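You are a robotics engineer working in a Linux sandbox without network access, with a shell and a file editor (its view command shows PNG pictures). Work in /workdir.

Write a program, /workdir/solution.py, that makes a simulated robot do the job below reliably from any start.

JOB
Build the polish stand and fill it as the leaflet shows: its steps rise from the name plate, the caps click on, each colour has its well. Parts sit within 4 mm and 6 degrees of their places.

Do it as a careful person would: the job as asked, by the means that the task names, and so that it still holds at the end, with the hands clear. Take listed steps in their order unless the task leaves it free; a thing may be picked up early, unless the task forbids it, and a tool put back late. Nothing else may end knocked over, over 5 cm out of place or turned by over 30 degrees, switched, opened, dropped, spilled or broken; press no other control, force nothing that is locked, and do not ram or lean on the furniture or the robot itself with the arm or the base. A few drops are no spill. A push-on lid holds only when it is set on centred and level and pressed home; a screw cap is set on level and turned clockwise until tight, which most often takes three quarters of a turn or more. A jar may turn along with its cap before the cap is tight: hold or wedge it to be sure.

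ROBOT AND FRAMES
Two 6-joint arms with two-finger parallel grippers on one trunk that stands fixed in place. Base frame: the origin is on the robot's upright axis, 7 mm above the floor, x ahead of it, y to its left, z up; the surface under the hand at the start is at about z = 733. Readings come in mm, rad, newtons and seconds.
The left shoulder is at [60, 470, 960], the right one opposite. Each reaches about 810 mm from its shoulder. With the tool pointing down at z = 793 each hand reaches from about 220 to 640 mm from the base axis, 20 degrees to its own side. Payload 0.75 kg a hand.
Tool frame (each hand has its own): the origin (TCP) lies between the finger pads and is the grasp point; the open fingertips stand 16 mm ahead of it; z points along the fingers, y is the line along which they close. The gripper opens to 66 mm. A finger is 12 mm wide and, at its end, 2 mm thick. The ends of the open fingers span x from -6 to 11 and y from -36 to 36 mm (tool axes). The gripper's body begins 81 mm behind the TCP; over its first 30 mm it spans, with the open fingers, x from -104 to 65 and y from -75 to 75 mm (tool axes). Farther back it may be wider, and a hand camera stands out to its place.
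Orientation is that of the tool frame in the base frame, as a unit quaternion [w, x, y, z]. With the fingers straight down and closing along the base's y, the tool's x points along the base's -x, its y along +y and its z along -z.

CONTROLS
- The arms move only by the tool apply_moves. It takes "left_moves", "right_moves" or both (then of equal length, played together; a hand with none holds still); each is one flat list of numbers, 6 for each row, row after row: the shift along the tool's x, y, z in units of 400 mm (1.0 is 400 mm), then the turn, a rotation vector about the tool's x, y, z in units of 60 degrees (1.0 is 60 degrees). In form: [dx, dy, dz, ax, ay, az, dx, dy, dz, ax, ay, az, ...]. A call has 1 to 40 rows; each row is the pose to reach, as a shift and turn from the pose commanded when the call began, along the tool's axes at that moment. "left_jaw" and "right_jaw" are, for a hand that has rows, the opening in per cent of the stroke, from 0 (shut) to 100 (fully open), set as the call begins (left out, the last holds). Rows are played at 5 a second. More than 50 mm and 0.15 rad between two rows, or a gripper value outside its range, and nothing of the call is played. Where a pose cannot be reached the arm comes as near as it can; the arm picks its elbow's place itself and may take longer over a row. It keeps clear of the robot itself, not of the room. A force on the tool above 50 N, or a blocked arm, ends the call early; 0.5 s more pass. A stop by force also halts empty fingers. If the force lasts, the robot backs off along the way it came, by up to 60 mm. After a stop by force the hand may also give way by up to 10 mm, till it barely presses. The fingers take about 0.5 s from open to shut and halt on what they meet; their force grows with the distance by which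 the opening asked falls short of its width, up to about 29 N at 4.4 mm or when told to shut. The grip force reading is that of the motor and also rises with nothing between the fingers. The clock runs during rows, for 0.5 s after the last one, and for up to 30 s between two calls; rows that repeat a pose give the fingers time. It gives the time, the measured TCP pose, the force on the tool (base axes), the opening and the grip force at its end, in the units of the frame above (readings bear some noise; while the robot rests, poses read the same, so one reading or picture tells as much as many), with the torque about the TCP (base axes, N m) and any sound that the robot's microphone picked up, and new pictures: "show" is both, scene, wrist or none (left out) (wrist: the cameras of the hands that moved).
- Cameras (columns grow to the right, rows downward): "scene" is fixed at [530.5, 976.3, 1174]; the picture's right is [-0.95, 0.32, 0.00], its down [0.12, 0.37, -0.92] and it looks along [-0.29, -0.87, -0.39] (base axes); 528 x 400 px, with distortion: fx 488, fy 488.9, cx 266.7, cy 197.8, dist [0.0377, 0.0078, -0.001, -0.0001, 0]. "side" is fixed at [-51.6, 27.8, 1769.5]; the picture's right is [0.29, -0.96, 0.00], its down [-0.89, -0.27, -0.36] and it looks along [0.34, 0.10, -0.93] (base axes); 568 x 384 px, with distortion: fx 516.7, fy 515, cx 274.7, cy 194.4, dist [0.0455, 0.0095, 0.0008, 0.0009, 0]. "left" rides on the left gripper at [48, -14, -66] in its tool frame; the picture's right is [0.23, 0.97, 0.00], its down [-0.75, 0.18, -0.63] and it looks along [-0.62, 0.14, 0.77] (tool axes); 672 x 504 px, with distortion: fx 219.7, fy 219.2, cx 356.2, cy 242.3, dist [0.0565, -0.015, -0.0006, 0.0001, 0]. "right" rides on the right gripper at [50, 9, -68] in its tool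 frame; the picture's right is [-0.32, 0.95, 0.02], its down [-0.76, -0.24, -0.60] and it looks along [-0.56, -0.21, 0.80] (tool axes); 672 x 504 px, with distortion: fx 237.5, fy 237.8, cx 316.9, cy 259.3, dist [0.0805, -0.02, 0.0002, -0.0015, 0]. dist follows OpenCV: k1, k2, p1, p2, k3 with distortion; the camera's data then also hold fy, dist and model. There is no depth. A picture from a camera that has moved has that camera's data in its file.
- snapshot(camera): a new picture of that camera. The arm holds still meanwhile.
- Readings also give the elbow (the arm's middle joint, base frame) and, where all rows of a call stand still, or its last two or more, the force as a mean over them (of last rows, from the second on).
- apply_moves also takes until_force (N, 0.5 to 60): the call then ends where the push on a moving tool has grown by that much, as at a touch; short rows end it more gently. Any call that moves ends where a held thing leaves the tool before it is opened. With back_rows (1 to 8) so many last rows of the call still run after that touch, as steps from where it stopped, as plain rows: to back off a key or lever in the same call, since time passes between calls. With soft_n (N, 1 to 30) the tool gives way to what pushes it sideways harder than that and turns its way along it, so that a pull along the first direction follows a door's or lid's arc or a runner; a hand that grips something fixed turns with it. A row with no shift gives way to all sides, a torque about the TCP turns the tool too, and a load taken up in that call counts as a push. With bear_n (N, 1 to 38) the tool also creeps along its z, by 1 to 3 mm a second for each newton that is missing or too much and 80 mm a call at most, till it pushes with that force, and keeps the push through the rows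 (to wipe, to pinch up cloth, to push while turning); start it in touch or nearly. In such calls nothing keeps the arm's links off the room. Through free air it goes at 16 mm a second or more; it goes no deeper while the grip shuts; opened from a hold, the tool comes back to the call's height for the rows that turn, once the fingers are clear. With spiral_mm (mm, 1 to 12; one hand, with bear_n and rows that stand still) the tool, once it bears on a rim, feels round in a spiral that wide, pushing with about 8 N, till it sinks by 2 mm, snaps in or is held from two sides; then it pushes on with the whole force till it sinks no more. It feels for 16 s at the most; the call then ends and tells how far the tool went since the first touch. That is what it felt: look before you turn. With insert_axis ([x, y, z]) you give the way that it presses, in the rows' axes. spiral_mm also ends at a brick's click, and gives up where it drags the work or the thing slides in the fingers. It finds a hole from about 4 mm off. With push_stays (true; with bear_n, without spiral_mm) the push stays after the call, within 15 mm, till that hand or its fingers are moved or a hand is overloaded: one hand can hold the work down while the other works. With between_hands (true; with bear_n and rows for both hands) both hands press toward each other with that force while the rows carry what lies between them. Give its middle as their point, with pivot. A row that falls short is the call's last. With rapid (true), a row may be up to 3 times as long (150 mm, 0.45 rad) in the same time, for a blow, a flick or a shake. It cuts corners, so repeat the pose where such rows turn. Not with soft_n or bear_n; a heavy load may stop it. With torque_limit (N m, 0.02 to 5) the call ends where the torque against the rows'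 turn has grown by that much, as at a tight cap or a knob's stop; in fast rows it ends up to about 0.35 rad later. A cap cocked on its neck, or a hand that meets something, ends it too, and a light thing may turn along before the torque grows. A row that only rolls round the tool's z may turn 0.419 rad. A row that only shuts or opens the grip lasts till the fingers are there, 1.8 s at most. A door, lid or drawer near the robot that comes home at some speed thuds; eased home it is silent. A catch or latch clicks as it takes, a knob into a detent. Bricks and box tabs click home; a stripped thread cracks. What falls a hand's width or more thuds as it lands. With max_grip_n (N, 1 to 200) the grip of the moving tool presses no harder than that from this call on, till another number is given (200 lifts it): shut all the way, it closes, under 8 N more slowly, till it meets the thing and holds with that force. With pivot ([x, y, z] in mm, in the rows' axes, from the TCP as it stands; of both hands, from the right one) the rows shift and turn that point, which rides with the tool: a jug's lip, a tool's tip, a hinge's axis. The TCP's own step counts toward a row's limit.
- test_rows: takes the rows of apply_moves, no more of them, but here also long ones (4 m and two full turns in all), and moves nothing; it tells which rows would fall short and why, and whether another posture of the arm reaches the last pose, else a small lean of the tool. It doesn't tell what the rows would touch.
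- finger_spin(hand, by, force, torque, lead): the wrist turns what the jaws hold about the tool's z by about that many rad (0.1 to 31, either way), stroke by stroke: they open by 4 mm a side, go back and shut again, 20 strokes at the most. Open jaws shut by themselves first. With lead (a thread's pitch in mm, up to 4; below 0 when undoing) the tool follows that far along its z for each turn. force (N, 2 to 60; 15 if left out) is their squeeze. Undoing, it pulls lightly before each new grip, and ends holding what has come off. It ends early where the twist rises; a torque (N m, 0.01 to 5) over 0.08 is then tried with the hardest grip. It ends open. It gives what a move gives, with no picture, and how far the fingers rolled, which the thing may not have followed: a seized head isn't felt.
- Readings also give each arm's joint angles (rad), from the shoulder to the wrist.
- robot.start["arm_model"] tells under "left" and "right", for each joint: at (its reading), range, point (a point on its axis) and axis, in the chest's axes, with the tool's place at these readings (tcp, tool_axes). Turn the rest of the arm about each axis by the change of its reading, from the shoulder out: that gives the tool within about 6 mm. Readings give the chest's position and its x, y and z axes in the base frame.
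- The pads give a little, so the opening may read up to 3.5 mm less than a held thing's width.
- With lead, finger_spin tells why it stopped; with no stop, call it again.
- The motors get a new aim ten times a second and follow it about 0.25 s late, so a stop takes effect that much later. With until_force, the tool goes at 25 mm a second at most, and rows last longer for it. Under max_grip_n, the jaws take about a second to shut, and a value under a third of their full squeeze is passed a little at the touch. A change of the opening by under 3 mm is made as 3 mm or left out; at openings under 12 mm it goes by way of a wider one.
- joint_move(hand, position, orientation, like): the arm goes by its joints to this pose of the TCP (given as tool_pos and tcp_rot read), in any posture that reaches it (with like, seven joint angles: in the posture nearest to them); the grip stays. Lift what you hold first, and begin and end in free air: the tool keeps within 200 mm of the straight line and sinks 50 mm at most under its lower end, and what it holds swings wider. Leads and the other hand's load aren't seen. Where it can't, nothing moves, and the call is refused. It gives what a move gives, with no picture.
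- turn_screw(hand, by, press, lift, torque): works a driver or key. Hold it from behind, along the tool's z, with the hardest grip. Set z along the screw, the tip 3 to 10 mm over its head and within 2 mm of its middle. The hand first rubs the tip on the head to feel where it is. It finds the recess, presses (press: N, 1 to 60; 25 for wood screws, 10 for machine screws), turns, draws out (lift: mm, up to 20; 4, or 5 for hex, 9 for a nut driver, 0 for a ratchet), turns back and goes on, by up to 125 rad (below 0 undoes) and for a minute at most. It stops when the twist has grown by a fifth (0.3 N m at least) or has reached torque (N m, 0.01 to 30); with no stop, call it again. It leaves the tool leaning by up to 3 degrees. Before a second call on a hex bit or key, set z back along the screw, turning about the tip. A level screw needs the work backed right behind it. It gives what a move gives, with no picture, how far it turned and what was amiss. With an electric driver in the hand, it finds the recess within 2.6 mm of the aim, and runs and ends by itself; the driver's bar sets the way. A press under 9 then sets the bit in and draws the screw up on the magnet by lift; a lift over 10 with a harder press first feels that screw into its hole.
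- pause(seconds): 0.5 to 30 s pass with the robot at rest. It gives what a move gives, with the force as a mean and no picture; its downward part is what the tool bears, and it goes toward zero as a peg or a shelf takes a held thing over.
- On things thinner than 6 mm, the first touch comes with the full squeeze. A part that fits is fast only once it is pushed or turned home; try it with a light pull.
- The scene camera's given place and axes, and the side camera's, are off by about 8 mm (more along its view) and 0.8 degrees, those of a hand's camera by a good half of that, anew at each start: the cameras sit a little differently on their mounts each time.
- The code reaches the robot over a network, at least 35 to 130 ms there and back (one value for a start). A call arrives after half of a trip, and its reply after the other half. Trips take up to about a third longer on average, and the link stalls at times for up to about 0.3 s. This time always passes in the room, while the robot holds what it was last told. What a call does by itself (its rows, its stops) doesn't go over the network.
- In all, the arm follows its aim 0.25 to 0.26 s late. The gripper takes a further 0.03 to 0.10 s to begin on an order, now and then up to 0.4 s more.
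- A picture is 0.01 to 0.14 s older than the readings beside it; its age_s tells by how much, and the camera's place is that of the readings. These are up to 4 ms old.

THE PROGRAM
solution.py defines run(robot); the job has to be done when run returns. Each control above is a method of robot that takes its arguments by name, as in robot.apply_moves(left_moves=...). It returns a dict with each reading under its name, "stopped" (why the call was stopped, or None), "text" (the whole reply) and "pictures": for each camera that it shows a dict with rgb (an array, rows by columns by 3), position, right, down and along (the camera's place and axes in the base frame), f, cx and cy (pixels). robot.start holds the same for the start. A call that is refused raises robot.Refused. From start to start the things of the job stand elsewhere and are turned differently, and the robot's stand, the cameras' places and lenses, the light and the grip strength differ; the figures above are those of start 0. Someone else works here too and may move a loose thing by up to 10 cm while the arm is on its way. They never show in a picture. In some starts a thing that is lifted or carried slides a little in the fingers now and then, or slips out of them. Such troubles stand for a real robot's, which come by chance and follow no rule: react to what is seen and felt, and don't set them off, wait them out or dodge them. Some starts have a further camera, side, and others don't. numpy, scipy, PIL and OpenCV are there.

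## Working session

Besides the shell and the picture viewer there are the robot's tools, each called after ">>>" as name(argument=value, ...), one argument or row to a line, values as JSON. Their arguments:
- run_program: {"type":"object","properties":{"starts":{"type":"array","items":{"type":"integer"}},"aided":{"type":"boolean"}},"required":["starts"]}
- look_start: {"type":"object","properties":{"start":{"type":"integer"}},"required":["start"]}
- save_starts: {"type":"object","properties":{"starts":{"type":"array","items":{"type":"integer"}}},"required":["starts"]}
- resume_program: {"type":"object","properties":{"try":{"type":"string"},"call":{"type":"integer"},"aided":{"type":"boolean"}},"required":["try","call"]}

Start 0 reads:
time_s: 0.0
left_tool_pos: [428.3, 345.4, 1046.6]
left_tcp_rot: [-0.007, 0.0, 1.0, 0.002]
left_force: [-0.1, 0.1, -0.3]
left_torque: [0.01, -0.02, -0.02]
left_opening: 65.9
left_gripper_force: 0.1
left_joint angles: [0.326, 0.11, 0.0, 1.478, 0.0, 1.569, 0.326]
left_elbow: [147.0, 440.0, 1251.9]
right_tool_pos: [351.9, 0.8, 952.2]
right_tcp_rot: [-0.005, -0.003, 1.0, -0.009]
right_force: [-1.4, -0.8, 0.3]
right_torque: [0.01, 0.05, -0.02]
right_opening: 65.9
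right_gripper_force: 0.1
right_joint angles: [1.016, 0.817, 0.0, 0.653, 0.0, 1.693, 1.011]
right_elbow: [197.0, -248.9, 1122.0]
chest position: [0.2, 0.0, 960.2]
chest axes: [[1.0, 0.0004, 0.0], [-0.0004, 1.0, 0.0], [0.0, 0.0, 1.0]]
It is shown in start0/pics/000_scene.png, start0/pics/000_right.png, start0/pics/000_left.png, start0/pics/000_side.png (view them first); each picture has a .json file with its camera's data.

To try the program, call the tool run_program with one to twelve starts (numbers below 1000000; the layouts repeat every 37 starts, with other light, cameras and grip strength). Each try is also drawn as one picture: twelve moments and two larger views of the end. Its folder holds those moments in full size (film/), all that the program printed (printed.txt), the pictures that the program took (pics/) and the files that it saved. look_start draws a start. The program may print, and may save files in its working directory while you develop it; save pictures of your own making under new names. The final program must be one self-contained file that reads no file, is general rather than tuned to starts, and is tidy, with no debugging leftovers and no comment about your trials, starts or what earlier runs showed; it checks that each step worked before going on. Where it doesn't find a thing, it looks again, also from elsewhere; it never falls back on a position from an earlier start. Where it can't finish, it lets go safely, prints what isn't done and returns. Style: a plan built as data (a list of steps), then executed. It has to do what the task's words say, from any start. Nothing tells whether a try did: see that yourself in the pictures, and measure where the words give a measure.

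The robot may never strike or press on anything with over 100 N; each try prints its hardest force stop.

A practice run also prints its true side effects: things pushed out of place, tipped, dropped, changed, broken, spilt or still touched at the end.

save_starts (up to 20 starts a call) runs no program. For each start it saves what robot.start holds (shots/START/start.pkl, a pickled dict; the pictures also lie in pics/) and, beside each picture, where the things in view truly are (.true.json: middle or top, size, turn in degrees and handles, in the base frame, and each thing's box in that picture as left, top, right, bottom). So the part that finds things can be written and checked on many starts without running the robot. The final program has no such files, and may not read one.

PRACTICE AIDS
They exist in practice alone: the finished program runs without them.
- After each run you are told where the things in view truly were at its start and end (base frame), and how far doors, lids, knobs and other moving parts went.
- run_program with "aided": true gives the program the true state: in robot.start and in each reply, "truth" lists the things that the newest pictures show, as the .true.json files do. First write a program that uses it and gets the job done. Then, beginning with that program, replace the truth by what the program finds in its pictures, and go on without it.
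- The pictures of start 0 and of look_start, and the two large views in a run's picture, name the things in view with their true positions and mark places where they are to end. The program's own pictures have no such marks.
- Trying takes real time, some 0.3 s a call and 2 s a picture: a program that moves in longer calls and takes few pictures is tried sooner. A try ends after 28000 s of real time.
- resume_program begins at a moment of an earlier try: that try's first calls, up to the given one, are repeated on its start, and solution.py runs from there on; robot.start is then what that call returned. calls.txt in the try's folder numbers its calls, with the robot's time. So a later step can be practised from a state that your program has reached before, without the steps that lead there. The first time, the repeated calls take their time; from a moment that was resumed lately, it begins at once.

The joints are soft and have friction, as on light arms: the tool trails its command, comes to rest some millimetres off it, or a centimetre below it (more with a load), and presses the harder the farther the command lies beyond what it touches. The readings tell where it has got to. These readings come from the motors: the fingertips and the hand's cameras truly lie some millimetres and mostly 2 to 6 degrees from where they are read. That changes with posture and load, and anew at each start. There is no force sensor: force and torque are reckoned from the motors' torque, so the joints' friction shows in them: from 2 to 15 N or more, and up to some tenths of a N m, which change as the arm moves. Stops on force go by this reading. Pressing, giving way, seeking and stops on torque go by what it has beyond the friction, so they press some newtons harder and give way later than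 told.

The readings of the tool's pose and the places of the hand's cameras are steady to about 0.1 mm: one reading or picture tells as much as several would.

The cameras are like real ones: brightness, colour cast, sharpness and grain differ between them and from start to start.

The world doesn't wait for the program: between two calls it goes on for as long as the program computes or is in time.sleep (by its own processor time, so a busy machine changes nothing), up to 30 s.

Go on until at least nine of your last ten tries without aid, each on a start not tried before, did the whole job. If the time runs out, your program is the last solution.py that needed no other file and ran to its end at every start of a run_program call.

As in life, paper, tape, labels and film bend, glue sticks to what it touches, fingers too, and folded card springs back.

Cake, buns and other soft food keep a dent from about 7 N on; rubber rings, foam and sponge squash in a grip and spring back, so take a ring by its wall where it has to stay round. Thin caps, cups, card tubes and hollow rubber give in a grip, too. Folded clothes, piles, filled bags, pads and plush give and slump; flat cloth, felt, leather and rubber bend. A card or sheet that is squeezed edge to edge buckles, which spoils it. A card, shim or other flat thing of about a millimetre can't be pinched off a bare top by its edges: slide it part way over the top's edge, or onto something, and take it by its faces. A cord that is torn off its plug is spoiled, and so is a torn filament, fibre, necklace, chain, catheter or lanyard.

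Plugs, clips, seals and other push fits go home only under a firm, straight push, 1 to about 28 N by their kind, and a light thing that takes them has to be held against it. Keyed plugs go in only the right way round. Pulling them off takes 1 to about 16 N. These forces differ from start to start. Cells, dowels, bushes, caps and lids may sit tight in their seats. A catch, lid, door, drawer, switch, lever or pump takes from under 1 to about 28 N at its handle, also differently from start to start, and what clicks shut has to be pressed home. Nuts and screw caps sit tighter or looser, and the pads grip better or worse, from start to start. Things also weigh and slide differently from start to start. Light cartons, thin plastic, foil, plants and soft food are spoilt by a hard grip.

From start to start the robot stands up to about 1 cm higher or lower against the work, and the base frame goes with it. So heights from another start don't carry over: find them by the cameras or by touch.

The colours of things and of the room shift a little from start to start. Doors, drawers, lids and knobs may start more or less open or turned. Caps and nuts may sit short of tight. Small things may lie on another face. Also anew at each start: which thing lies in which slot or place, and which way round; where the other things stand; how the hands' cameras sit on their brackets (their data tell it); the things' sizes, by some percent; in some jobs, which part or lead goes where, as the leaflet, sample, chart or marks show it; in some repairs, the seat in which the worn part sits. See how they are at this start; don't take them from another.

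```bash
cd /workdir; ls -laR . | head -60; for f in start0/pics/*.json; do echo $f; cat $f; echo; done; nproc; free -g; python3 -c "import cv2, scipy, numpy; print(cv2.__version__, scipy.__version__, numpy.__version__)"; pip list 2>/dev/null
```

```text
.:
total 16
drwxr-xr-x  4 agent agent 4096 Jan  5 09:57 .
drwxr-xr-x 22 root  root  4096 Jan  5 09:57 ..
drwxr-xr-x  2 agent agent 4096 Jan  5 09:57 pics
drwxr-xr-x  3 agent agent 4096 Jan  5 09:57 start0

./pics:
total 8
drwxr-xr-x 2 agent agent 4096 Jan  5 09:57 .
drwxr-xr-x 4 agent agent 4096 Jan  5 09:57 ..

./start0:
total 12
drwxr-xr-x 3 agent agent 4096 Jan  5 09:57 .
drwxr-xr-x 4 agent agent 4096 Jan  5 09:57 ..
drwxr-xr-x 2 agent agent 4096 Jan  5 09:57 pics

./start0/pics:
total 1676
drwxr-xr-x 2 agent agent   4096 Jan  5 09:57 .
drwxr-xr-x 3 agent agent   4096 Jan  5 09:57 ..
-rw-r--r-- 1 agent agent    274 Jan  1  1970 000_left.json
-rw-r--r-- 1 agent agent 442571 Jan  1  1970 000_left.png
-rw-r--r-- 1 agent agent    273 Jan  1  1970 000_right.json
-rw-r--r-- 1 agent agent 559896 Jan  1  1970 000_right.png
-rw-r--r-- 1 agent agent    273 Jan  1  1970 000_scene.json
-rw-r--r-- 1 agent agent 295998 Jan  1  1970 000_scene.png
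-rw-r--r-- 1 agent agent    271 Jan  1  1970 000_side.json
-rw-r--r-- 1 agent agent 384835 Jan  1  1970 000_side.png
start0/pics/000_left.json
{"position": [381.4, 330.3, 1112.1], "right": [-0.2288, 0.9735, 0.0061], "down": [0.7604, 0.1747, 0.6256], "along": [0.6079, 0.1477, -0.7801], "f": 219.7, "cx": 356.2, "cy": 242.3, "fy": 219.2, "dist": [0.0565, -0.015, -0.0006, 0.0001, 0], "model": "radial", "age_s": 0.052}
start0/pics/000_right.json
{"position": [302.0, 10.0, 1020.7], "right": [0.3157, 0.948, -0.0419], "down": [0.7709, -0.2305, 0.5938], "along": [0.5532, -0.2198, -0.8035], "f": 237.5, "cx": 316.9, "cy": 259.3, "fy": 237.8, "dist": [0.0805, -0.02, 0.0002, -0.0015, 0], "model": "radial", "age_s": 0.046}
start0/pics/000_scene.json
{"position": [530.5, 976.3, 1174.0], "right": [-0.949, 0.3153, 0.0], "down": [0.1224, 0.3683, -0.9216], "along": [-0.2906, -0.8746, -0.3881], "f": 488.0, "cx": 266.7, "cy": 197.8, "fy": 488.9, "dist": [0.0377, 0.0078, -0.001, -0.0001, 0], "model": "radial", "age_s": 0.101}
start0/pics/000_side.json
{"position": [-51.6, 27.8, 1769.5], "right": [0.2901, -0.957, 0.0], "down": [-0.8935, -0.2708, -0.3582], "along": [0.3428, 0.1039, -0.9336], "f": 516.7, "cx": 274.7, "cy": 194.4, "fy": 515.0, "dist": [0.0455, 0.0095, 0.0008, 0.0009, 0], "model": "radial", "age_s": 0.085}
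2
               total        used        free      shared  buff/cache   available
Mem:               3           0           3           0           0           3
Swap:              0           0           0
4.12.0 1.16.1 2.3.5
```

View /workdir/start0/pics/000_scene.png

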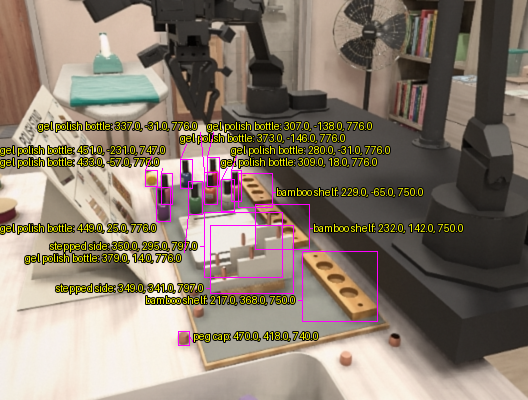

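View /workdir/start0/pics/000_right.png

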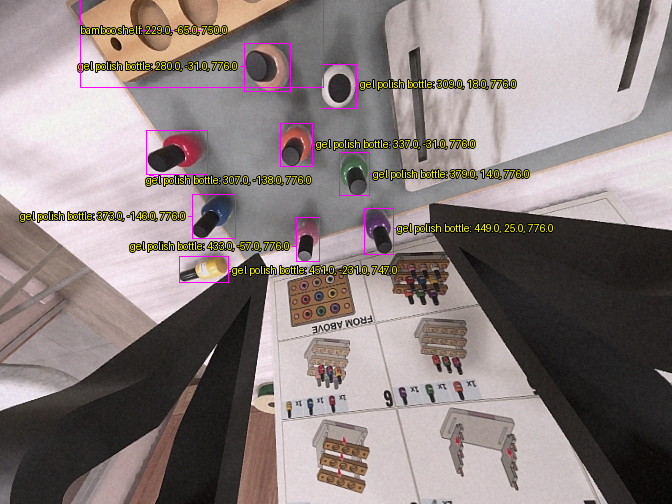

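View /workdir/start0/pics/000_left.png

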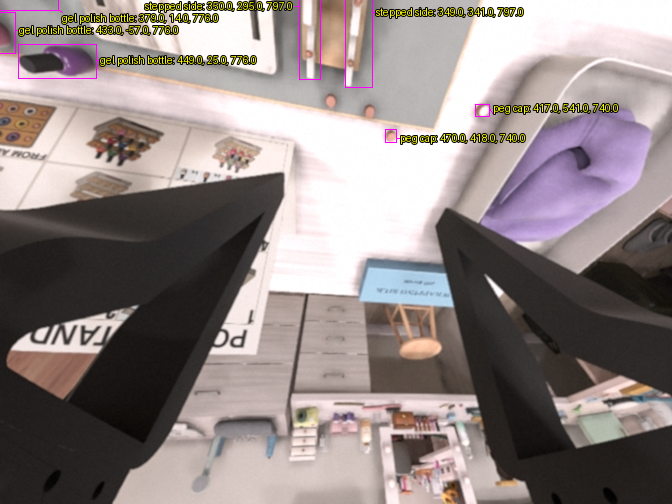

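View /workdir/start0/pics/000_side.png

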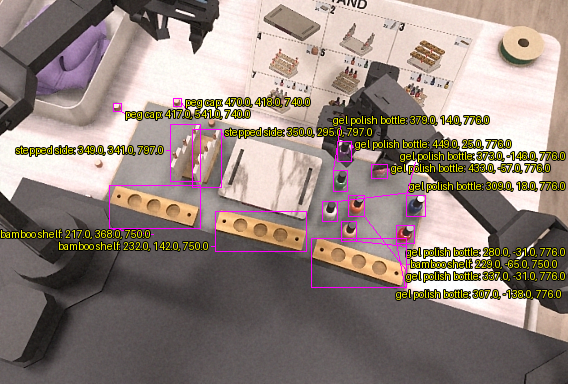

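>>> save_starts(
  starts=[0,1,2,3,4,5,6,7,8,9,10,11,12,13,14,15,16,17,18,19],
)

```text
shots/0: start.pkl, pics/000_scene.true.json, pics/000_right.true.json, pics/000_left.true.json, pics/000_side.true.json
shots/1: start.pkl, pics/000_scene.true.json, pics/000_right.true.json, pics/000_left.true.json, pics/000_side.true.json
shots/2: start.pkl, pics/000_scene.true.json, pics/000_right.true.json, pics/000_left.true.json, pics/000_side.true.json
shots/3: start.pkl, pics/000_scene.true.json, pics/000_right.true.json, pics/000_left.true.json, pics/000_side.true.json
shots/4: start.pkl, pics/000_scene.true.json, pics/000_right.true.json, pics/000_left.true.json, pics/000_side.true.json
shots/5: start.pkl, pics/000_scene.true.json, pics/000_right.true.json, pics/000_left.true.json, pics/000_side.true.json
shots/6: start.pkl, pics/000_scene.true.json, pics/000_right.true.json, pics/000_left.true.json, pics/000_side.true.json
shots/7: start.pkl, pics/000_scene.true.json, pics/000_right.true.json, pics/000_left.true.json, pics/000_side.true.json
shots/8: start.pkl, pics/000_scene.true.json, pics/000_right.true.json, pics/000_left.true.json, pics/000_side.true.json
shots/9: start.pkl, pics/000_scene.true.json, pics/000_right.true.json, pics/000_left.true.json, pics/000_side.true.json
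shots/10: start.pkl, pics/000_scene.true.json, pics/000_right.true.json, pics/000_left.true.json, pics/000_side.true.json
shots/11: start.pkl, pics/000_scene.true.json, pics/000_right.true.json, pics/000_left.true.json, pics/000_side.true.json
shots/12: start.pkl, pics/000_scene.true.json, pics/000_right.true.json, pics/000_left.true.json, pics/000_side.true.json
shots/13: start.pkl, pics/000_scene.true.json, pics/000_right.true.json, pics/000_left.true.json, pics/000_side.true.json
shots/14: start.pkl, pics/000_scene.true.json, pics/000_right.true.json, pics/000_left.true.json, pics/000_side.true.json
shots/15: start.pkl, pics/000_scene.true.json, pics/000_right.true.json, pics/000_left.true.json, pics/000_side.true.json
shots/16: start.pkl, pics/000_scene.true.json, pics/000_right.true.json, pics/000_left.true.json, pics/000_side.true.json
shots/17: start.pkl, pics/000_scene.true.json, pics/000_right.true.json, pics/000_left.true.json, pics/000_side.true.json
shots/18: start.pkl, pics/000_scene.true.json, pics/000_right.true.json, pics/000_left.true.json, pics/000_side.true.json
shots/19: start.pkl, pics/000_scene.true.json, pics/000_right.true.json, pics/000_left.true.json, pics/000_side.true.json
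```

>>> look_start(
  start=1,
)

```text
time_s: 0.0
left_tool_pos: [328.1, 130.2, 1046.0]
left_tcp_rot: [-0.004, 0.001, 1.0, 0.008]
left_force: [1.1, 0.2, -0.6]
left_torque: [0.03, 0.01, 0.04]
left_opening: 65.9
left_gripper_force: 0.1
left_joint angles: [0.904, 0.267, 0.0, 1.264, -0.002, 1.628, 0.901]
left_elbow: [145.2, 363.0, 1234.0]
right_tool_pos: [338.2, -99.1, 1019.4]
right_tcp_rot: [-0.005, -0.002, 1.0, -0.007]
right_force: [0.1, -0.2, -1.0]
right_torque: [0.03, 0.0, 0.02]
right_opening: 65.9
right_gripper_force: 0.0
right_joint angles: [0.927, 0.382, 0.0, 1.178, 0.0, 1.599, 0.923]
right_elbow: [160.0, -335.9, 1215.9]
chest position: [-0.1, -0.0, 960.1]
chest axes: [[1.0, 0.0, 0.0], [0.0, 1.0, 0.0], [0.0, 0.0, 1.0]]
pictures: runs/002_start1/pics/000_scene.png, runs/002_start1/pics/000_right.png, runs/002_start1/pics/000_left.png, runs/002_start1/pics/000_side.png
```

```bash
cd /workdir; ls -R shots/0 runs; for f in shots/0/pics/*.true.json; do echo $f; cat $f; echo; done; python3 -c "
import pickle
s=pickle.load(open('shots/0/start.pkl','rb'))
for k,v in s.items():
    if k=='pictures':
        for c,p in v.items(): print(c,{a:(b if a!='rgb' else b.shape) for a,b in p.items()})
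    else: print(k,repr(v))
"
```

```text
runs:
002_start1

runs/002_start1:
pics

runs/002_start1/pics:
000_left.json
000_left.png
000_right.json
000_right.png
000_scene.json
000_scene.png
000_side.json
000_side.png

shots/0:
pics
start.pkl

shots/0/pics:
000_left.json
000_left.png
000_left.true.json
000_right.json
000_right.png
000_right.true.json
000_scene.json
000_scene.png
000_scene.true.json
000_side.json
000_side.png
000_side.true.json
shots/0/pics/000_left.true.json
{"time_s": 0.0, "things": [{"name": "stepped side", "centre": [349.0, 341.0, 797.0], "size": [8.0, 132.0, 108.0], "yaw": 90.0, "tilt": 0, "foot_top_z": [743.0, 851.0], "box": [345, -64, 372, 87]}, {"name": "stepped side", "centre": [350.0, 295.0, 797.0], "size": [8.0, 132.0, 108.0], "yaw": 90.0, "tilt": 0, "foot_top_z": [743.0, 851.0], "box": [299, -64, 320, 79]}, {"name": "bamboo shelf", "centre": [217.0, 368.0, 750.0], "size": [182.0, 42.0, 13.0], "yaw": -88.0, "tilt": 0, "foot_top_z": [743.0, 756.0]}, {"name": "gel polish bottle", "centre": [309.0, 18.0, 776.0], "size": [28.0, 28.0, 67.0], "yaw": 141.0, "tilt": 0, "foot_top_z": [743.0, 810.0]}, {"name": "gel polish bottle", "centre": [280.0, -31.0, 776.0], "size": [28.0, 28.0, 67.0], "yaw": 91.0, "tilt": 0, "foot_top_z": [743.0, 810.0]}, {"name": "gel polish bottle", "centre": [433.0, -57.0, 776.0], "size": [28.0, 28.0, 67.0], "yaw": -52.0, "tilt": 0, "foot_top_z": [743.0, 810.0], "box": [-29, 12, 15, 53]}, {"name": "bamboo shelf", "centre": [232.0, 142.0, 750.0], "size": [182.0, 42.0, 13.0], "yaw": 93.0, "tilt": 0, "foot_top_z": [743.0, 756.0]}, {"name": "gel polish bottle", "centre": [451.0, -231.0, 747.0], "size": [28.0, 28.0, 67.0], "yaw": -178.0, "tilt": 90, "foot_top_z": [728.0, 766.0]}, {"name": "gel polish bottle", "centre": [373.0, -146.0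, 776.0], "size": [28.0, 28.0, 67.0], "yaw": 99.0, "tilt": 0, "foot_top_z": [743.0, 810.0]}, {"name": "gel polish bottle", "centre": [307.0, -138.0, 776.0], "size": [28.0, 28.0, 67.0], "yaw": 28.0, "tilt": 0, "foot_top_z": [743.0, 810.0]}, {"name": "bamboo shelf", "centre": [229.0, -65.0, 750.0], "size": [182.0, 42.0, 13.0], "yaw": 89.0, "tilt": 0, "foot_top_z": [743.0, 756.0]}, {"name": "gel polish bottle", "centre": [449.0, 25.0, 776.0], "size": [28.0, 28.0, 67.0], "yaw": 80.0, "tilt": 0, "foot_top_z": [743.0, 810.0], "box": [18, 44, 96, 78]}, {"name": "gel polish bottle", "centre": [379.0, 14.0, 776.0], "size": [28.0, 28.0, 67.0], "yaw": -2.0, "tilt": 0, "foot_top_z": [743.0, 810.0], "box": [-18, -51, 58, 10]}, {"name": "gel polish bottle", "centre": [337.0, -31.0, 776.0], "size": [28.0, 28.0, 67.0], "yaw": 145.0, "tilt": 0, "foot_top_z": [743.0, 810.0]}, {"name": "peg cap", "centre": [417.0, 541.0, 740.0], "size": [15.0, 15.0, 12.0], "yaw": -80.0, "tilt": 0, "foot_top_z": [733.0, 746.0], "box": [475, 104, 489, 116]}, {"name": "peg cap", "centre": [470.0, 418.0, 740.0], "size": [15.0, 15.0, 12.0], "yaw": -35.0, "tilt": 0, "foot_top_z": [733.0, 746.0], "box": [385, 129, 396, 142]}]}
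shots/0/pics/000_right.true.json
{"time_s": 0.0, "things": [{"name": "stepped side", "centre": [349.0, 341.0, 797.0], "size": [8.0, 132.0, 108.0], "yaw": 90.0, "tilt": 0, "foot_top_z": [743.0, 851.0]}, {"name": "stepped side", "centre": [350.0, 295.0, 797.0], "size": [8.0, 132.0, 108.0], "yaw": 90.0, "tilt": 0, "foot_top_z": [743.0, 851.0]}, {"name": "bamboo shelf", "centre": [217.0, 368.0, 750.0], "size": [182.0, 42.0, 13.0], "yaw": -88.0, "tilt": 0, "foot_top_z": [743.0, 756.0]}, {"name": "gel polish bottle", "centre": [309.0, 18.0, 776.0], "size": [28.0, 28.0, 67.0], "yaw": 141.0, "tilt": 0, "foot_top_z": [743.0, 810.0], "box": [321, 64, 356, 108]}, {"name": "gel polish bottle", "centre": [280.0, -31.0, 776.0], "size": [28.0, 28.0, 67.0], "yaw": 91.0, "tilt": 0, "foot_top_z": [743.0, 810.0], "box": [244, 43, 290, 91]}, {"name": "gel polish bottle", "centre": [433.0, -57.0, 776.0], "size": [28.0, 28.0, 67.0], "yaw": -52.0, "tilt": 0, "foot_top_z": [743.0, 810.0], "box": [296, 217, 319, 261]}, {"name": "bamboo shelf", "centre": [232.0, 142.0, 750.0], "size": [182.0, 42.0, 13.0], "yaw": 93.0, "tilt": 0, "foot_top_z": [743.0, 756.0]}, {"name": "gel polish bottle", "centre": [451.0, -231.0, 747.0], "size": [28.0, 28.0, 67.0], "yaw": -178.0, "tilt": 90, "foot_top_z": [728.0, 766.0], "box": [179, 256, 228, 282]}, {"name": "gel polish bottle", "centre": [373.0, -146.0, 776.0], "size": [28.0, 28.0, 67.0], "yaw": 99.0, "tilt": 0, "foot_top_z": [743.0, 810.0], "box": [192, 194, 235, 238]}, {"name": "gel polish bottle", "centre": [307.0, -138.0, 776.0], "size": [28.0, 28.0, 67.0], "yaw": 28.0, "tilt": 0, "foot_top_z": [743.0, 810.0], "box": [146, 130, 207, 174]}, {"name": "bamboo shelf", "centre": [229.0, -65.0, 750.0], "size": [182.0, 42.0, 13.0], "yaw": 89.0, "tilt": 0, "foot_top_z":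 [743.0, 756.0], "box": [80, -21, 323, 87]}, {"name": "gel polish bottle", "centre": [449.0, 25.0, 776.0], "size": [28.0, 28.0, 67.0], "yaw": 80.0, "tilt": 0, "foot_top_z": [743.0, 810.0], "box": [364, 208, 393, 254]}, {"name": "gel polish bottle", "centre": [379.0, 14.0, 776.0], "size": [28.0, 28.0, 67.0], "yaw": -2.0, "tilt": 0, "foot_top_z": [743.0, 810.0], "box": [339, 152, 369, 195]}, {"name": "gel polish bottle", "centre": [337.0, -31.0, 776.0], "size": [28.0, 28.0, 67.0], "yaw": 145.0, "tilt": 0, "foot_top_z": [743.0, 810.0], "box": [280, 123, 312, 166]}, {"name": "peg cap", "centre": [417.0, 541.0, 740.0], "size": [15.0, 15.0, 12.0], "yaw": -80.0, "tilt": 0, "foot_top_z": [733.0, 746.0]}, {"name": "peg cap", "centre": [470.0, 418.0, 740.0], "size": [15.0, 15.0, 12.0], "yaw": -35.0, "tilt": 0, "foot_top_z": [733.0, 746.0]}]}
shots/0/pics/000_scene.true.json
{"time_s": 0.0, "things": [{"name": "stepped side", "centre": [349.0, 341.0, 797.0], "size": [8.0, 132.0, 108.0], "yaw": 90.0, "tilt": 0, "foot_top_z": [743.0, 851.0], "box": [210, 225, 293, 293]}, {"name": "stepped side", "centre": [350.0, 295.0, 797.0], "size": [8.0, 132.0, 108.0], "yaw": 90.0, "tilt": 0, "foot_top_z": [743.0, 851.0], "box": [204, 212, 282, 277]}, {"name": "bamboo shelf", "centre": [217.0, 368.0, 750.0], "size": [182.0, 42.0, 13.0], "yaw": -88.0, "tilt": 0, "foot_top_z": [743.0, 756.0], "box": [302, 251, 377, 321]}, {"name": "gel polish bottle", "centre": [309.0, 18.0, 776.0], "size": [28.0, 28.0, 67.0], "yaw": 141.0, "tilt": 0, "foot_top_z": [743.0, 810.0], "box": [221, 179, 234, 211]}, {"name": "gel polish bottle", "centre": [280.0, -31.0, 776.0], "size": [28.0, 28.0, 67.0], "yaw": 91.0, "tilt": 0, "foot_top_z": [743.0, 810.0], "box": [231, 170, 241, 201]}, {"name": "gel polish bottle", "centre":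 [433.0, -57.0, 776.0], "size": [28.0, 28.0, 67.0], "yaw": -52.0, "tilt": 0, "foot_top_z": [743.0, 810.0], "box": [161, 173, 172, 204]}, {"name": "bamboo shelf", "centre": [232.0, 142.0, 750.0], "size": [182.0, 42.0, 13.0], "yaw": 93.0, "tilt": 0, "foot_top_z": [743.0, 756.0], "box": [255, 204, 309, 249]}, {"name": "gel polish bottle", "centre": [451.0, -231.0, 747.0], "size": [28.0, 28.0, 67.0], "yaw": -178.0, "tilt": 90, "foot_top_z": [728.0, 766.0], "box": [145, 170, 157, 186]}, {"name": "gel polish bottle", "centre": [373.0, -146.0, 776.0], "size": [28.0, 28.0, 67.0], "yaw": 99.0, "tilt": 0, "foot_top_z": [743.0, 810.0], "box": [180, 159, 192, 188]}, {"name": "gel polish bottle", "centre": [307.0, -138.0, 776.0], "size": [28.0, 28.0, 67.0], "yaw": 28.0, "tilt": 0, "foot_top_z": [743.0, 810.0], "box": [207, 157, 219, 186]}, {"name": "bamboo shelf", "centre": [229.0, -65.0, 750.0], "size": [182.0, 42.0, 13.0], "yaw": 89.0, "tilt": 0, "foot_top_z": [743.0, 756.0], "box": [238, 173, 272, 207]}, {"name": "gel polish bottle", "centre": [449.0, 25.0, 776.0], "size": [28.0, 28.0, 67.0], "yaw": 80.0, "tilt": 0, "foot_top_z": [743.0, 810.0], "box": [156, 187, 170, 221]}, {"name": "gel polish bottle", "centre": [379.0, 14.0, 776.0], "size": [28.0, 28.0, 67.0], "yaw": -2.0, "tilt": 0, "foot_top_z": [743.0, 810.0], "box": [188, 181, 202, 214]}, {"name": "gel polish bottle", "centre": [337.0, -31.0, 776.0], "size": [28.0, 28.0, 67.0], "yaw": 145.0, "tilt": 0, "foot_top_z": [743.0, 810.0], "box": [204, 172, 217, 204]}, {"name": "peg cap", "centre": [417.0, 541.0, 740.0], "size": [15.0, 15.0, 12.0], "yaw": -80.0, "tilt": 0, "foot_top_z": [733.0, 746.0]}, {"name": "peg cap", "centre": [470.0, 418.0, 740.0], "size": [15.0, 15.0, 12.0], "yaw": -35.0, "tilt": 0, "foot_top_z": [733.0, 746.0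], "box": [178, 331, 189, 345]}]}
shots/0/pics/000_side.true.json
{"time_s": 0.0, "things": [{"name": "stepped side", "centre": [349.0, 341.0, 797.0], "size": [8.0, 132.0, 108.0], "yaw": 90.0, "tilt": 0, "foot_top_z": [743.0, 851.0], "box": [170, 124, 200, 181]}, {"name": "stepped side", "centre": [350.0, 295.0, 797.0], "size": [8.0, 132.0, 108.0], "yaw": 90.0, "tilt": 0, "foot_top_z": [743.0, 851.0], "box": [192, 129, 221, 187]}, {"name": "bamboo shelf", "centre": [217.0, 368.0, 750.0], "size": [182.0, 42.0, 13.0], "yaw": -88.0, "tilt": 0, "foot_top_z": [743.0, 756.0], "box": [109, 185, 200, 228]}, {"name": "gel polish bottle", "centre": [309.0, 18.0, 776.0], "size": [28.0, 28.0, 67.0], "yaw": 141.0, "tilt": 0, "foot_top_z": [743.0, 810.0], "box": [322, 201, 337, 221]}, {"name": "gel polish bottle", "centre": [280.0, -31.0, 776.0], "size": [28.0, 28.0, 67.0], "yaw": 91.0, "tilt": 0, "foot_top_z": [743.0, 810.0], "box": [341, 221, 356, 241]}, {"name": "gel polish bottle", "centre": [433.0, -57.0, 776.0], "size": [28.0, 28.0, 67.0], "yaw": -52.0, "tilt": 0, "foot_top_z": [743.0, 810.0], "box": [371, 164, 387, 178]}, {"name": "bamboo shelf", "centre": [232.0, 142.0, 750.0], "size": [182.0, 42.0, 13.0], "yaw": 93.0, "tilt": 0, "foot_top_z": [743.0, 756.0], "box": [215, 211, 306, 251]}, {"name": "gel polish bottle", "centre": [451.0, -231.0, 747.0], "size": [28.0, 28.0, 67.0], "yaw": -178.0, "tilt": 90, "foot_top_z": [728.0, 766.0]}, {"name": "gel polish bottle", "centre": [373.0, -146.0, 776.0], "size": [28.0, 28.0, 67.0], "yaw": 99.0, "tilt": 0, "foot_top_z": [743.0, 810.0], "box": [406, 195, 425, 216]}, {"name": "gel polish bottle", "centre": [307.0, -138.0, 776.0], "size": [28.0, 28.0, 67.0], "yaw": 28.0, "tilt": 0, "foot_top_z": [743.0, 810.0], "box": [396, 225, 414, 243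]}, {"name": "bamboo shelf", "centre": [229.0, -65.0, 750.0], "size": [182.0, 42.0, 13.0], "yaw": 89.0, "tilt": 0, "foot_top_z": [743.0, 756.0], "box": [311, 238, 406, 287]}, {"name": "gel polish bottle", "centre": [449.0, 25.0, 776.0], "size": [28.0, 28.0, 67.0], "yaw": 80.0, "tilt": 0, "foot_top_z": [743.0, 810.0], "box": [337, 141, 351, 161]}, {"name": "gel polish bottle", "centre": [379.0, 14.0, 776.0], "size": [28.0, 28.0, 67.0], "yaw": -2.0, "tilt": 0, "foot_top_z": [743.0, 810.0], "box": [333, 170, 347, 191]}, {"name": "gel polish bottle", "centre": [337.0, -31.0, 776.0], "size": [28.0, 28.0, 67.0], "yaw": 145.0, "tilt": 0, "foot_top_z": [743.0, 810.0], "box": [348, 195, 364, 216]}, {"name": "peg cap", "centre": [417.0, 541.0, 740.0], "size": [15.0, 15.0, 12.0], "yaw": -80.0, "tilt": 0, "foot_top_z": [733.0, 746.0], "box": [113, 103, 121, 111]}, {"name": "peg cap", "centre": [470.0, 418.0, 740.0], "size": [15.0, 15.0, 12.0], "yaw": -35.0, "tilt": 0, "foot_top_z": [733.0, 746.0], "box": [173, 98, 181, 106]}]}
stopped None
text 'time_s: 0.0\nleft_tool_pos: [428.3, 345.4, 1046.6]\nleft_tcp_rot: [-0.007, 0.0, 1.0, 0.002]\nleft_force: [-0.1, 0.1, -0.3]\nleft_torque: [0.01, -0.02, -0.02]\nleft_opening: 65.9\nleft_gripper_force: 0.1\nleft_joint angles: [0.326, 0.11, 0.0, 1.478, 0.0, 1.569, 0.326]\nleft_elbow: [147.0, 440.0, 1251.9]\nright_tool_pos: [351.9, 0.8, 952.2]\nright_tcp_rot: [-0.005, -0.003, 1.0, -0.009]\nright_force: [-1.4, -0.8, 0.3]\nright_torque: [0.01, 0.05, -0.02]\nright_opening: 65.9\nright_gripper_force: 0.1\nright_joint angles: [1.016, 0.817, 0.0, 0.653, 0.0, 1.693, 1.011]\nright_elbow: [197.0, -248.9, 1122.0]\nchest position: [0.2, 0.0, 960.2]\nchest axes: [[1.0, 0.0004, 0.0], [-0.0004, 1.0, 0.0], [0.0, 0.0, 1.0]]'
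time_s 0.0
left_tool_pos [428.3, 345.4, 1046.6]
left_tcp_rot [-0.007, 0.0, 1.0, 0.002]
left_force [-0.1, 0.1, -0.3]
left_torque [0.01, -0.02, -0.02]
left_opening 65.9
left_gripper_force 0.1
left_joint angles [0.326, 0.11, 0.0, 1.478, 0.0, 1.569, 0.326]
left_elbow [147.0, 440.0, 1251.9]
right_tool_pos [351.9, 0.8, 952.2]
right_tcp_rot [-0.005, -0.003, 1.0, -0.009]
right_force [-1.4, -0.8, 0.3]
right_torque [0.01, 0.05, -0.02]
right_opening 65.9
right_gripper_force 0.1
right_joint angles [1.016, 0.817, 0.0, 0.653, 0.0, 1.693, 1.011]
right_elbow [197.0, -248.9, 1122.0]
chest position [0.2, 0.0, 960.2]
chest axes [[1.0, 0.0004, 0.0], [-0.0004, 1.0, 0.0], [0.0, 0.0, 1.0]]
scene {'position': array([ 530.5,  976.3, 1174. ]), 'right': array([-0.949 ,  0.3153,  0.    ]), 'down': array([ 0.1224,  0.3683, -0.9216]), 'along': array([-0.2906, -0.8746, -0.3881]), 'f': 488.0, 'cx': 266.7, 'cy': 197.8, 'fy': 488.9, 'dist': array([ 0.0377,  0.0078, -0.001 , -0.0001,  0.    ]), 'model': 'radial', 'age_s': 0.101, 'rgb': (400, 528, 3)}
right {'position': array([ 302. ,   10. , 1020.7]), 'right': array([ 0.3157,  0.948 , -0.0419]), 'down': array([ 0.7709, -0.2305,  0.5938]), 'along': array([ 0.5532, -0.2198, -0.8035]), 'f': 237.5, 'cx': 316.9, 'cy': 259.3, 'fy': 237.8, 'dist': array([ 0.0805, -0.02  ,  0.0002, -0.0015,  0.    ]), 'model': 'radial', 'age_s': 0.046, 'rgb': (504, 672, 3)}
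left {'position': array([ 381.4,  330.3, 1112.1]), 'right': array([-0.2288,  0.9735,  0.0061]), 'down': array([0.7604, 0.1747, 0.6256]), 'along': array([ 0.6079,  0.1477, -0.7801]), 'f': 219.7, 'cx': 356.2, 'cy': 242.3, 'fy': 219.2, 'dist': array([ 0.0565, -0.015 , -0.0006,  0.0001,  0.    ]), 'model': 'radial', 'age_s': 0.052, 'rgb': (504, 672, 3)}
side {'position': array([ -51.6,   27.8, 1769.5]), 'right': array([ 0.2901, -0.957 ,  0.    ]), 'down': array([-0.8935, -0.2708, -0.3582]), 'along': array([ 0.3428,  0.1039, -0.9336]), 'f': 516.7, 'cx': 274.7, 'cy': 194.4, 'fy': 515.0, 'dist': array([0.0455, 0.0095, 0.0008, 0.0009, 0.    ]), 'model': 'radial', 'age_s': 0.085, 'rgb': (384, 568, 3)}
arm_model {'left': {'at': [0.3269, 0.10978, 0.0, 1.47899, -0.00052, 1.56888, 0.32585], 'range': [[-3.05433, 3.05433], [-1.81514, 1.22173], [0.0, 0.0], [0.03491, 3.10669], [-3.05433, 3.05433], [-1.8326, 2.19911], [-3.05433, 3.05433]], 'point': [[60.0, 470.0, -48.1], [60.0, 470.0, 0.0], [60.0, 470.0, 0.0], [147.2, 440.4, 291.7], [336.6, 376.2, 288.1], [431.2, 344.1, 286.3], [429.7, 344.7, 181.6]], 'axis': [[0.0, 0.0, -1.0], [0.3211, 0.947, 0.0], [0.0, 0.0, 0.0], [0.3211, 0.947, 0.0], [-0.9469, 0.3211, 0.0179], [0.3211, 0.947, 0.0005], [0.015, -0.0056, 0.9999]], 'slides': [False, False, False, False, False, False, False], 'tcp': [428.3, 345.2, 86.6], 'tool_axes': [[-0.9999, 0.0003, 0.0142], [0.0004, 1.0, 0.0056], [-0.0142, 0.0056, -0.9999]]}, 'right': {'at': [1.01543, 0.81716, 0.0, 0.6531, 0.00052, 1.69227, 1.01037], 'range': [[-3.05433, 3.05433], [-1.81514, 1.22173], [0.0, 0.0], [0.03491, 3.10669], [-3.05433, 3.05433], [-1.8326, 2.19911], [-3.05433, 3.05433]], 'point': [[60.0, -470.0, -48.0], [60.0, -470.0, 0.0], [60.0, -470.0, 0.0], [196.8, -249.5, 161.9], [301.7, -80.4, 182.0], [354.2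, 4.1, 192.0], [353.0, 2.3, 87.3]], 'axis': [[0.0, 0.0, 1.0], [-0.8497, 0.5273, 0.0], [0.0, 0.0, 0.0], [-0.8497, 0.5273, 0.0], [0.5246, 0.8454, 0.1005], [-0.8497, 0.5272, 0.0005], [-0.0114, -0.0174, -0.9998]], 'slides': [False, False, False, False, False, False, False], 'tcp': [352.0, 0.6, -7.7], 'tool_axes': [[-0.9999, -0.0042, 0.0107], [-0.0044, 0.9998, -0.0174], [-0.0106, -0.0174, -0.9998]]}}
```

>>> save_starts(
  starts=[20,21,22,23,24,25,26,27,28,29,30,31,32,33,34,35,36],
)

```text
shots/20: start.pkl, pics/000_scene.true.json, pics/000_right.true.json, pics/000_left.true.json, pics/000_side.true.json
shots/21: start.pkl, pics/000_scene.true.json, pics/000_right.true.json, pics/000_left.true.json, pics/000_side.true.json
shots/22: start.pkl, pics/000_scene.true.json, pics/000_right.true.json, pics/000_left.true.json, pics/000_side.true.json
shots/23: start.pkl, pics/000_scene.true.json, pics/000_right.true.json, pics/000_left.true.json, pics/000_side.true.json
shots/24: start.pkl, pics/000_scene.true.json, pics/000_right.true.json, pics/000_left.true.json, pics/000_side.true.json
shots/25: start.pkl, pics/000_scene.true.json, pics/000_right.true.json, pics/000_left.true.json, pics/000_side.true.json
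shots/26: start.pkl, pics/000_scene.true.json, pics/000_right.true.json, pics/000_left.true.json, pics/000_side.true.json
shots/27: start.pkl, pics/000_scene.true.json, pics/000_right.true.json, pics/000_left.true.json, pics/000_side.true.json
shots/28: start.pkl, pics/000_scene.true.json, pics/000_right.true.json, pics/000_left.true.json, pics/000_side.true.json
shots/29: start.pkl, pics/000_scene.true.json, pics/000_right.true.json, pics/000_left.true.json, pics/000_side.true.json
shots/30: start.pkl, pics/000_scene.true.json, pics/000_right.true.json, pics/000_left.true.json, pics/000_side.true.json
shots/31: start.pkl, pics/000_scene.true.json, pics/000_right.true.json, pics/000_left.true.json, pics/000_side.true.json
shots/32: start.pkl, pics/000_scene.true.json, pics/000_right.true.json, pics/000_left.true.json, pics/000_side.true.json
shots/33: start.pkl, pics/000_scene.true.json, pics/000_right.true.json, pics/000_left.true.json, pics/000_side.true.json
shots/34: start.pkl, pics/000_scene.true.json, pics/000_right.true.json, pics/000_left.true.json, pics/000_side.true.json
shots/35: start.pkl, pics/000_scene.true.json, pics/000_right.true.json, pics/000_left.true.json, pics/000_side.true.json
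shots/36: start.pkl, pics/000_scene.true.json, pics/000_right.true.json, pics/000_left.true.json, pics/000_side.true.json
```

View /workdir/runs/002_start1/pics/000_side.png

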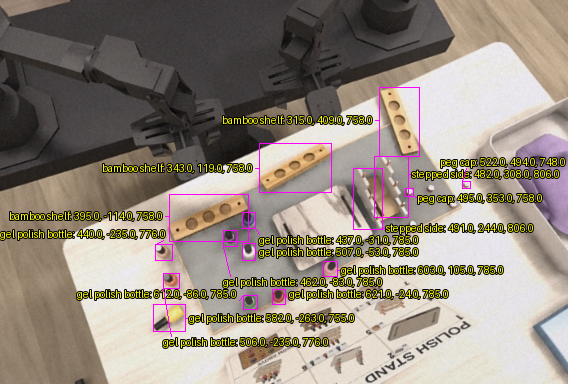

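View /workdir/runs/002_start1/pics/000_left.png

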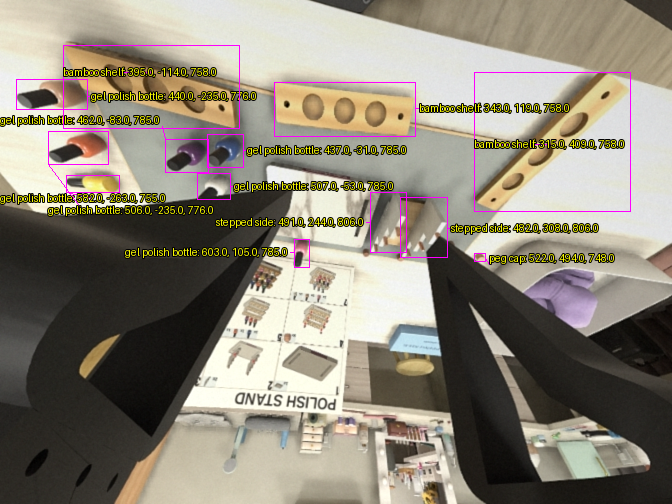

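```bash
cd /workdir; mkdir -p tools view; cat > tools/montage.py <<'E'
import sys,cv2,numpy as np
def montage(files,cols,out,scale=1.0,labels=None):
    ims=[cv2.imread(f) if isinstance(f,str) else f for f in files]
    ims=[cv2.resize(i,None,fx=scale,fy=scale,interpolation=cv2.INTER_CUBIC if scale>1 else cv2.INTER_AREA) for i in ims]
    h=max(i.shape[0] for i in ims);w=max(i.shape[1] for i in ims)
    rows=(len(ims)+cols-1)//cols
    M=np.zeros((rows*h,cols*w,3),np.uint8)
    for k,i in enumerate(ims):
        r,c=divmod(k,cols);M[r*h:r*h+i.shape[0],c*w:c*w+i.shape[1]]=i
        l=labels[k] if labels else (files[k][-30:] if isinstance(files[k],str) else str(k))
        cv2.putText(M,l,(c*w+3,r*h+14),0,0.5,(0,0,0),3);cv2.putText(M,l,(c*w+3,r*h+14),0,0.5,(0,255,255),1)
    cv2.imwrite(out,M)
if __name__=='__main__':
    montage(sys.argv[4:],int(sys.argv[2]),sys.argv[1],float(sys.argv[3]))
E
python3 tools/montage.py view/a.png 3 1.15 shots/{0,1,2,3,4,5,6,7,8}/pics/000_side.png
python3 - <<'E'
import json,pickle
for s in range(37):
    t=json.load(open(f'shots/{s}/pics/000_side.true.json'))['things']
    st=pickle.load(open(f'shots/{s}/start.pkl','rb'))
    from collections import Counter
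    print(s,dict(Counter(x['name'] for x in t)),[ (c,p['position'].round().astype(int).tolist(),p['rgb'].shape[:2],round(p['f'])) for c,p in st['pictures'].items() if c in('scene','side')],[(p['rgb'].shape[:2],round(p['f'])) for c,p in st['pictures'].items() if c in('left','right')])
E
```

```text
0 {'stepped side': 2, 'bamboo shelf': 3, 'gel polish bottle': 9, 'peg cap': 2} [('scene', [530, 976, 1174], (400, 528), 488), ('side', [-52, 28, 1770], (384, 568), 517)] [((504, 672), 238), ((504, 672), 220)]
1 {'stepped side': 2, 'bamboo shelf': 3, 'gel polish bottle': 9, 'peg cap': 2} [('scene', [88, 878, 1244], (400, 528), 491), ('side', [723, -61, 1771], (384, 568), 448)] [((504, 672), 199), ((504, 672), 213)]
2 {'stepped side': 2, 'bamboo shelf': 3, 'gel polish bottle': 9, 'peg cap': 2} [('scene', [183, 802, 1074], (400, 528), 531), ('side', [154, 178, 1759], (384, 568), 484)] [((504, 672), 202), ((504, 672), 208)]
3 {'stepped side': 2, 'bamboo shelf': 3, 'gel polish bottle': 9, 'peg cap': 2} [('scene', [270, -791, 1164], (400, 528), 515), ('side', [456, 265, 1779], (384, 568), 348)] [((504, 672), 229), ((504, 672), 269)]
4 {'stepped side': 2, 'bamboo shelf': 3, 'gel polish bottle': 9, 'peg cap': 2} [('scene', [218, 695, 1256], (400, 528), 446), ('side', [742, -212, 1732], (384, 568), 478)] [((504, 672), 232), ((504, 672), 242)]
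5 {'stepped side': 2, 'bamboo shelf': 3, 'gel polish bottle': 9, 'peg cap': 2} [('scene', [229, -681, 1088], (400, 528), 510), ('side', [-18, 154, 2158], (384, 568), 532)] [((504, 672), 208), ((504, 672), 237)]
6 {'stepped side': 2, 'bamboo shelf': 3, 'gel polish bottle': 9, 'peg cap': 2} [('scene', [255, 998, 1120], (400, 528), 535), ('side', [146, 241, 1758], (384, 568), 470)] [((504, 672), 231), ((504, 672), 231)]
7 {'stepped side': 2, 'bamboo shelf': 3, 'gel polish bottle': 9, 'peg cap': 2} [('scene', [328, 960, 1200], (400, 528), 450), ('side', [210, 283, 1770], (384, 568), 452)] [((504, 672), 230), ((504, 672), 226)]
8 {'stepped side': 2, 'bamboo shelf': 3, 'gel polish bottle': 9, 'peg cap': 2} [('scene', [844, 675, 1276], (400, 528), 460), ('side', [210, 178, 1771], (384, 568), 497)] [((504, 672), 210), ((504, 672), 266)]
9 {'stepped side': 2, 'bamboo shelf': 3, 'gel polish bottle': 9, 'peg cap': 2} [('scene', [304, 886, 1089], (400, 528), 466), ('side', [248, 205, 1781], (384, 568), 432)] [((504, 672), 221), ((504, 672), 228)]
10 {'stepped side': 2, 'bamboo shelf': 3, 'gel polish bottle': 9, 'peg cap': 2} [('scene', [5, 721, 1253], (400, 528), 500), ('side', [109, 267, 2087], (384, 568), 538)] [((504, 672), 208), ((504, 672), 249)]
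11 {'stepped side': 2, 'bamboo shelf': 3, 'gel polish bottle': 9, 'peg cap': 2} [('scene', [49, 885, 1210], (400, 528), 484), ('side', [604, 153, 1774], (384, 568), 500)] [((504, 672), 199), ((504, 672), 226)]
12 {'stepped side': 2, 'bamboo shelf': 3, 'gel polish bottle': 9, 'peg cap': 2} [('scene', [235, 969, 1067], (400, 528), 528), ('side', [234, 90, 1838], (384, 568), 512)] [((504, 672), 292), ((504, 672), 215)]
13 {'stepped side': 2, 'bamboo shelf': 3, 'gel polish bottle': 9, 'peg cap': 2} [('scene', [209, 942, 1054], (400, 528), 555), ('side', [571, 37, 1816], (384, 568), 526)] [((504, 672), 244), ((504, 672), 245)]
14 {'stepped side': 2, 'bamboo shelf': 3, 'gel polish bottle': 9, 'peg cap': 2} [('scene', [373, 829, 1110], (400, 528), 475), ('side', [552, -46, 1772], (384, 568), 503)] [((504, 672), 213), ((504, 672), 264)]
15 {'stepped side': 2, 'bamboo shelf': 3, 'gel polish bottle': 9, 'peg cap': 2} [('scene', [92, 846, 1081], (400, 528), 495), ('side', [429, 215, 1771], (384, 568), 405)] [((504, 672), 230), ((504, 672), 215)]
16 {'stepped side': 2, 'bamboo shelf': 3, 'gel polish bottle': 9, 'peg cap': 2} [('scene', [312, 904, 1099], (400, 528), 496), ('side', [589, 31, 2172], (384, 568), 522)] [((504, 672), 238), ((504, 672), 192)]
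17 {'stepped side': 2, 'bamboo shelf': 3, 'gel polish bottle': 9, 'peg cap': 2} [('scene', [77, 859, 1274], (400, 528), 458), ('side', [635, 20, 1760], (384, 568), 401)] [((504, 672), 288), ((504, 672), 268)]
18 {'stepped side': 2, 'bamboo shelf': 3, 'gel polish bottle': 9, 'peg cap': 2} [('scene', [287, -823, 1198], (400, 528), 532), ('side', [743, -127, 1756], (384, 568), 494)] [((504, 672), 223), ((504, 672), 228)]
19 {'stepped side': 2, 'bamboo shelf': 3, 'gel polish bottle': 9, 'peg cap': 2} [('scene', [100, 902, 1194], (400, 528), 472), ('side', [205, 371, 1749], (384, 568), 372)] [((504, 672), 238), ((504, 672), 246)]
20 {'stepped side': 2, 'bamboo shelf': 3, 'gel polish bottle': 9, 'peg cap': 2} [('scene', [1, 906, 1274], (400, 528), 544), ('side', [690, 65, 1779], (384, 568), 527)] [((504, 672), 234), ((504, 672), 240)]
21 {'stepped side': 2, 'bamboo shelf': 3, 'gel polish bottle': 9, 'peg cap': 2} [('scene', [-230, 422, 1233], (400, 528), 457), ('side', [116, 98, 1720], (384, 568), 458)] [((504, 672), 284), ((504, 672), 244)]
22 {'stepped side': 2, 'bamboo shelf': 3, 'gel polish bottle': 9, 'peg cap': 2} [('scene', [154, 777, 1257], (400, 528), 475), ('side', [260, 213, 1786], (384, 568), 480)] [((504, 672), 209), ((504, 672), 260)]
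23 {'stepped side': 2, 'bamboo shelf': 3, 'gel polish bottle': 9, 'peg cap': 2} [('scene', [55, 959, 1234], (400, 528), 458), ('side', [507, 11, 1825], (384, 568), 402)] [((504, 672), 208), ((504, 672), 228)]
24 {'stepped side': 2, 'bamboo shelf': 3, 'gel polish bottle': 9, 'peg cap': 2} [('scene', [81, 725, 1271], (400, 528), 464), ('side', [655, -197, 1776], (384, 568), 522)] [((504, 672), 271), ((504, 672), 206)]
25 {'stepped side': 2, 'bamboo shelf': 3, 'gel polish bottle': 9, 'peg cap': 2} [('scene', [141, 973, 1118], (400, 528), 489), ('side', [676, 302, 1757], (384, 568), 435)] [((504, 672), 222), ((504, 672), 228)]
26 {'stepped side': 2, 'bamboo shelf': 3, 'gel polish bottle': 9, 'peg cap': 2} [('scene', [217, 913, 1080], (400, 528), 500), ('side', [125, 38, 1792], (384, 568), 538)] [((504, 672), 227), ((504, 672), 255)]
27 {'stepped side': 2, 'bamboo shelf': 3, 'gel polish bottle': 9, 'peg cap': 2} [('scene', [139, 748, 1162], (400, 528), 462), ('side', [151, 115, 1726], (384, 568), 538)] [((504, 672), 228), ((504, 672), 229)]
28 {'stepped side': 2, 'bamboo shelf': 3, 'gel polish bottle': 9, 'peg cap': 2} [('scene', [-11, 886, 1128], (400, 528), 458), ('side', [722, 175, 1749], (384, 568), 507)] [((504, 672), 207), ((504, 672), 208)]
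29 {'stepped side': 2, 'bamboo shelf': 3, 'gel polish bottle': 9, 'peg cap': 2} [('scene', [203, 891, 1241], (400, 528), 511), ('side', [188, 342, 1776], (384, 568), 424)] [((504, 672), 224), ((504, 672), 182)]
30 {'stepped side': 2, 'bamboo shelf': 3, 'gel polish bottle': 9, 'peg cap': 2} [('scene', [117, 906, 1058], (400, 528), 533), ('side', [588, 53, 1762], (384, 568), 481)] [((504, 672), 289), ((504, 672), 209)]
31 {'stepped side': 2, 'bamboo shelf': 3, 'gel polish bottle': 9, 'peg cap': 2} [('scene', [316, 770, 1280], (400, 528), 437), ('side', [221, -191, 1786], (384, 568), 511)] [((504, 672), 262), ((504, 672), 218)]
32 {'stepped side': 2, 'bamboo shelf': 3, 'gel polish bottle': 9, 'peg cap': 2} [('scene', [58, 876, 1202], (400, 528), 537), ('side', [165, 298, 1806], (384, 568), 413)] [((504, 672), 210), ((504, 672), 255)]
33 {'stepped side': 2, 'bamboo shelf': 3, 'gel polish bottle': 9, 'peg cap': 2} [('scene', [23, 748, 1194], (400, 528), 478), ('side', [43, 276, 2055], (384, 568), 527)] [((504, 672), 213), ((504, 672), 211)]
34 {'stepped side': 2, 'bamboo shelf': 3, 'gel polish bottle': 9, 'peg cap': 2} [('scene', [113, -748, 1057], (400, 528), 528), ('side', [735, -64, 2090], (384, 568), 538)] [((504, 672), 196), ((504, 672), 216)]
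35 {'stepped side': 2, 'bamboo shelf': 3, 'gel polish bottle': 9, 'peg cap': 2} [('scene', [286, -730, 1283], (400, 528), 542), ('side', [557, 5, 1826], (384, 568), 469)] [((504, 672), 196), ((504, 672), 221)]
36 {'stepped side': 2, 'bamboo shelf': 3, 'gel polish bottle': 9, 'peg cap': 2} [('scene', [140, -854, 1048], (400, 528), 548), ('side', [457, 258, 2090], (384, 568), 522)] [((504, 672), 250), ((504, 672), 246)]
```

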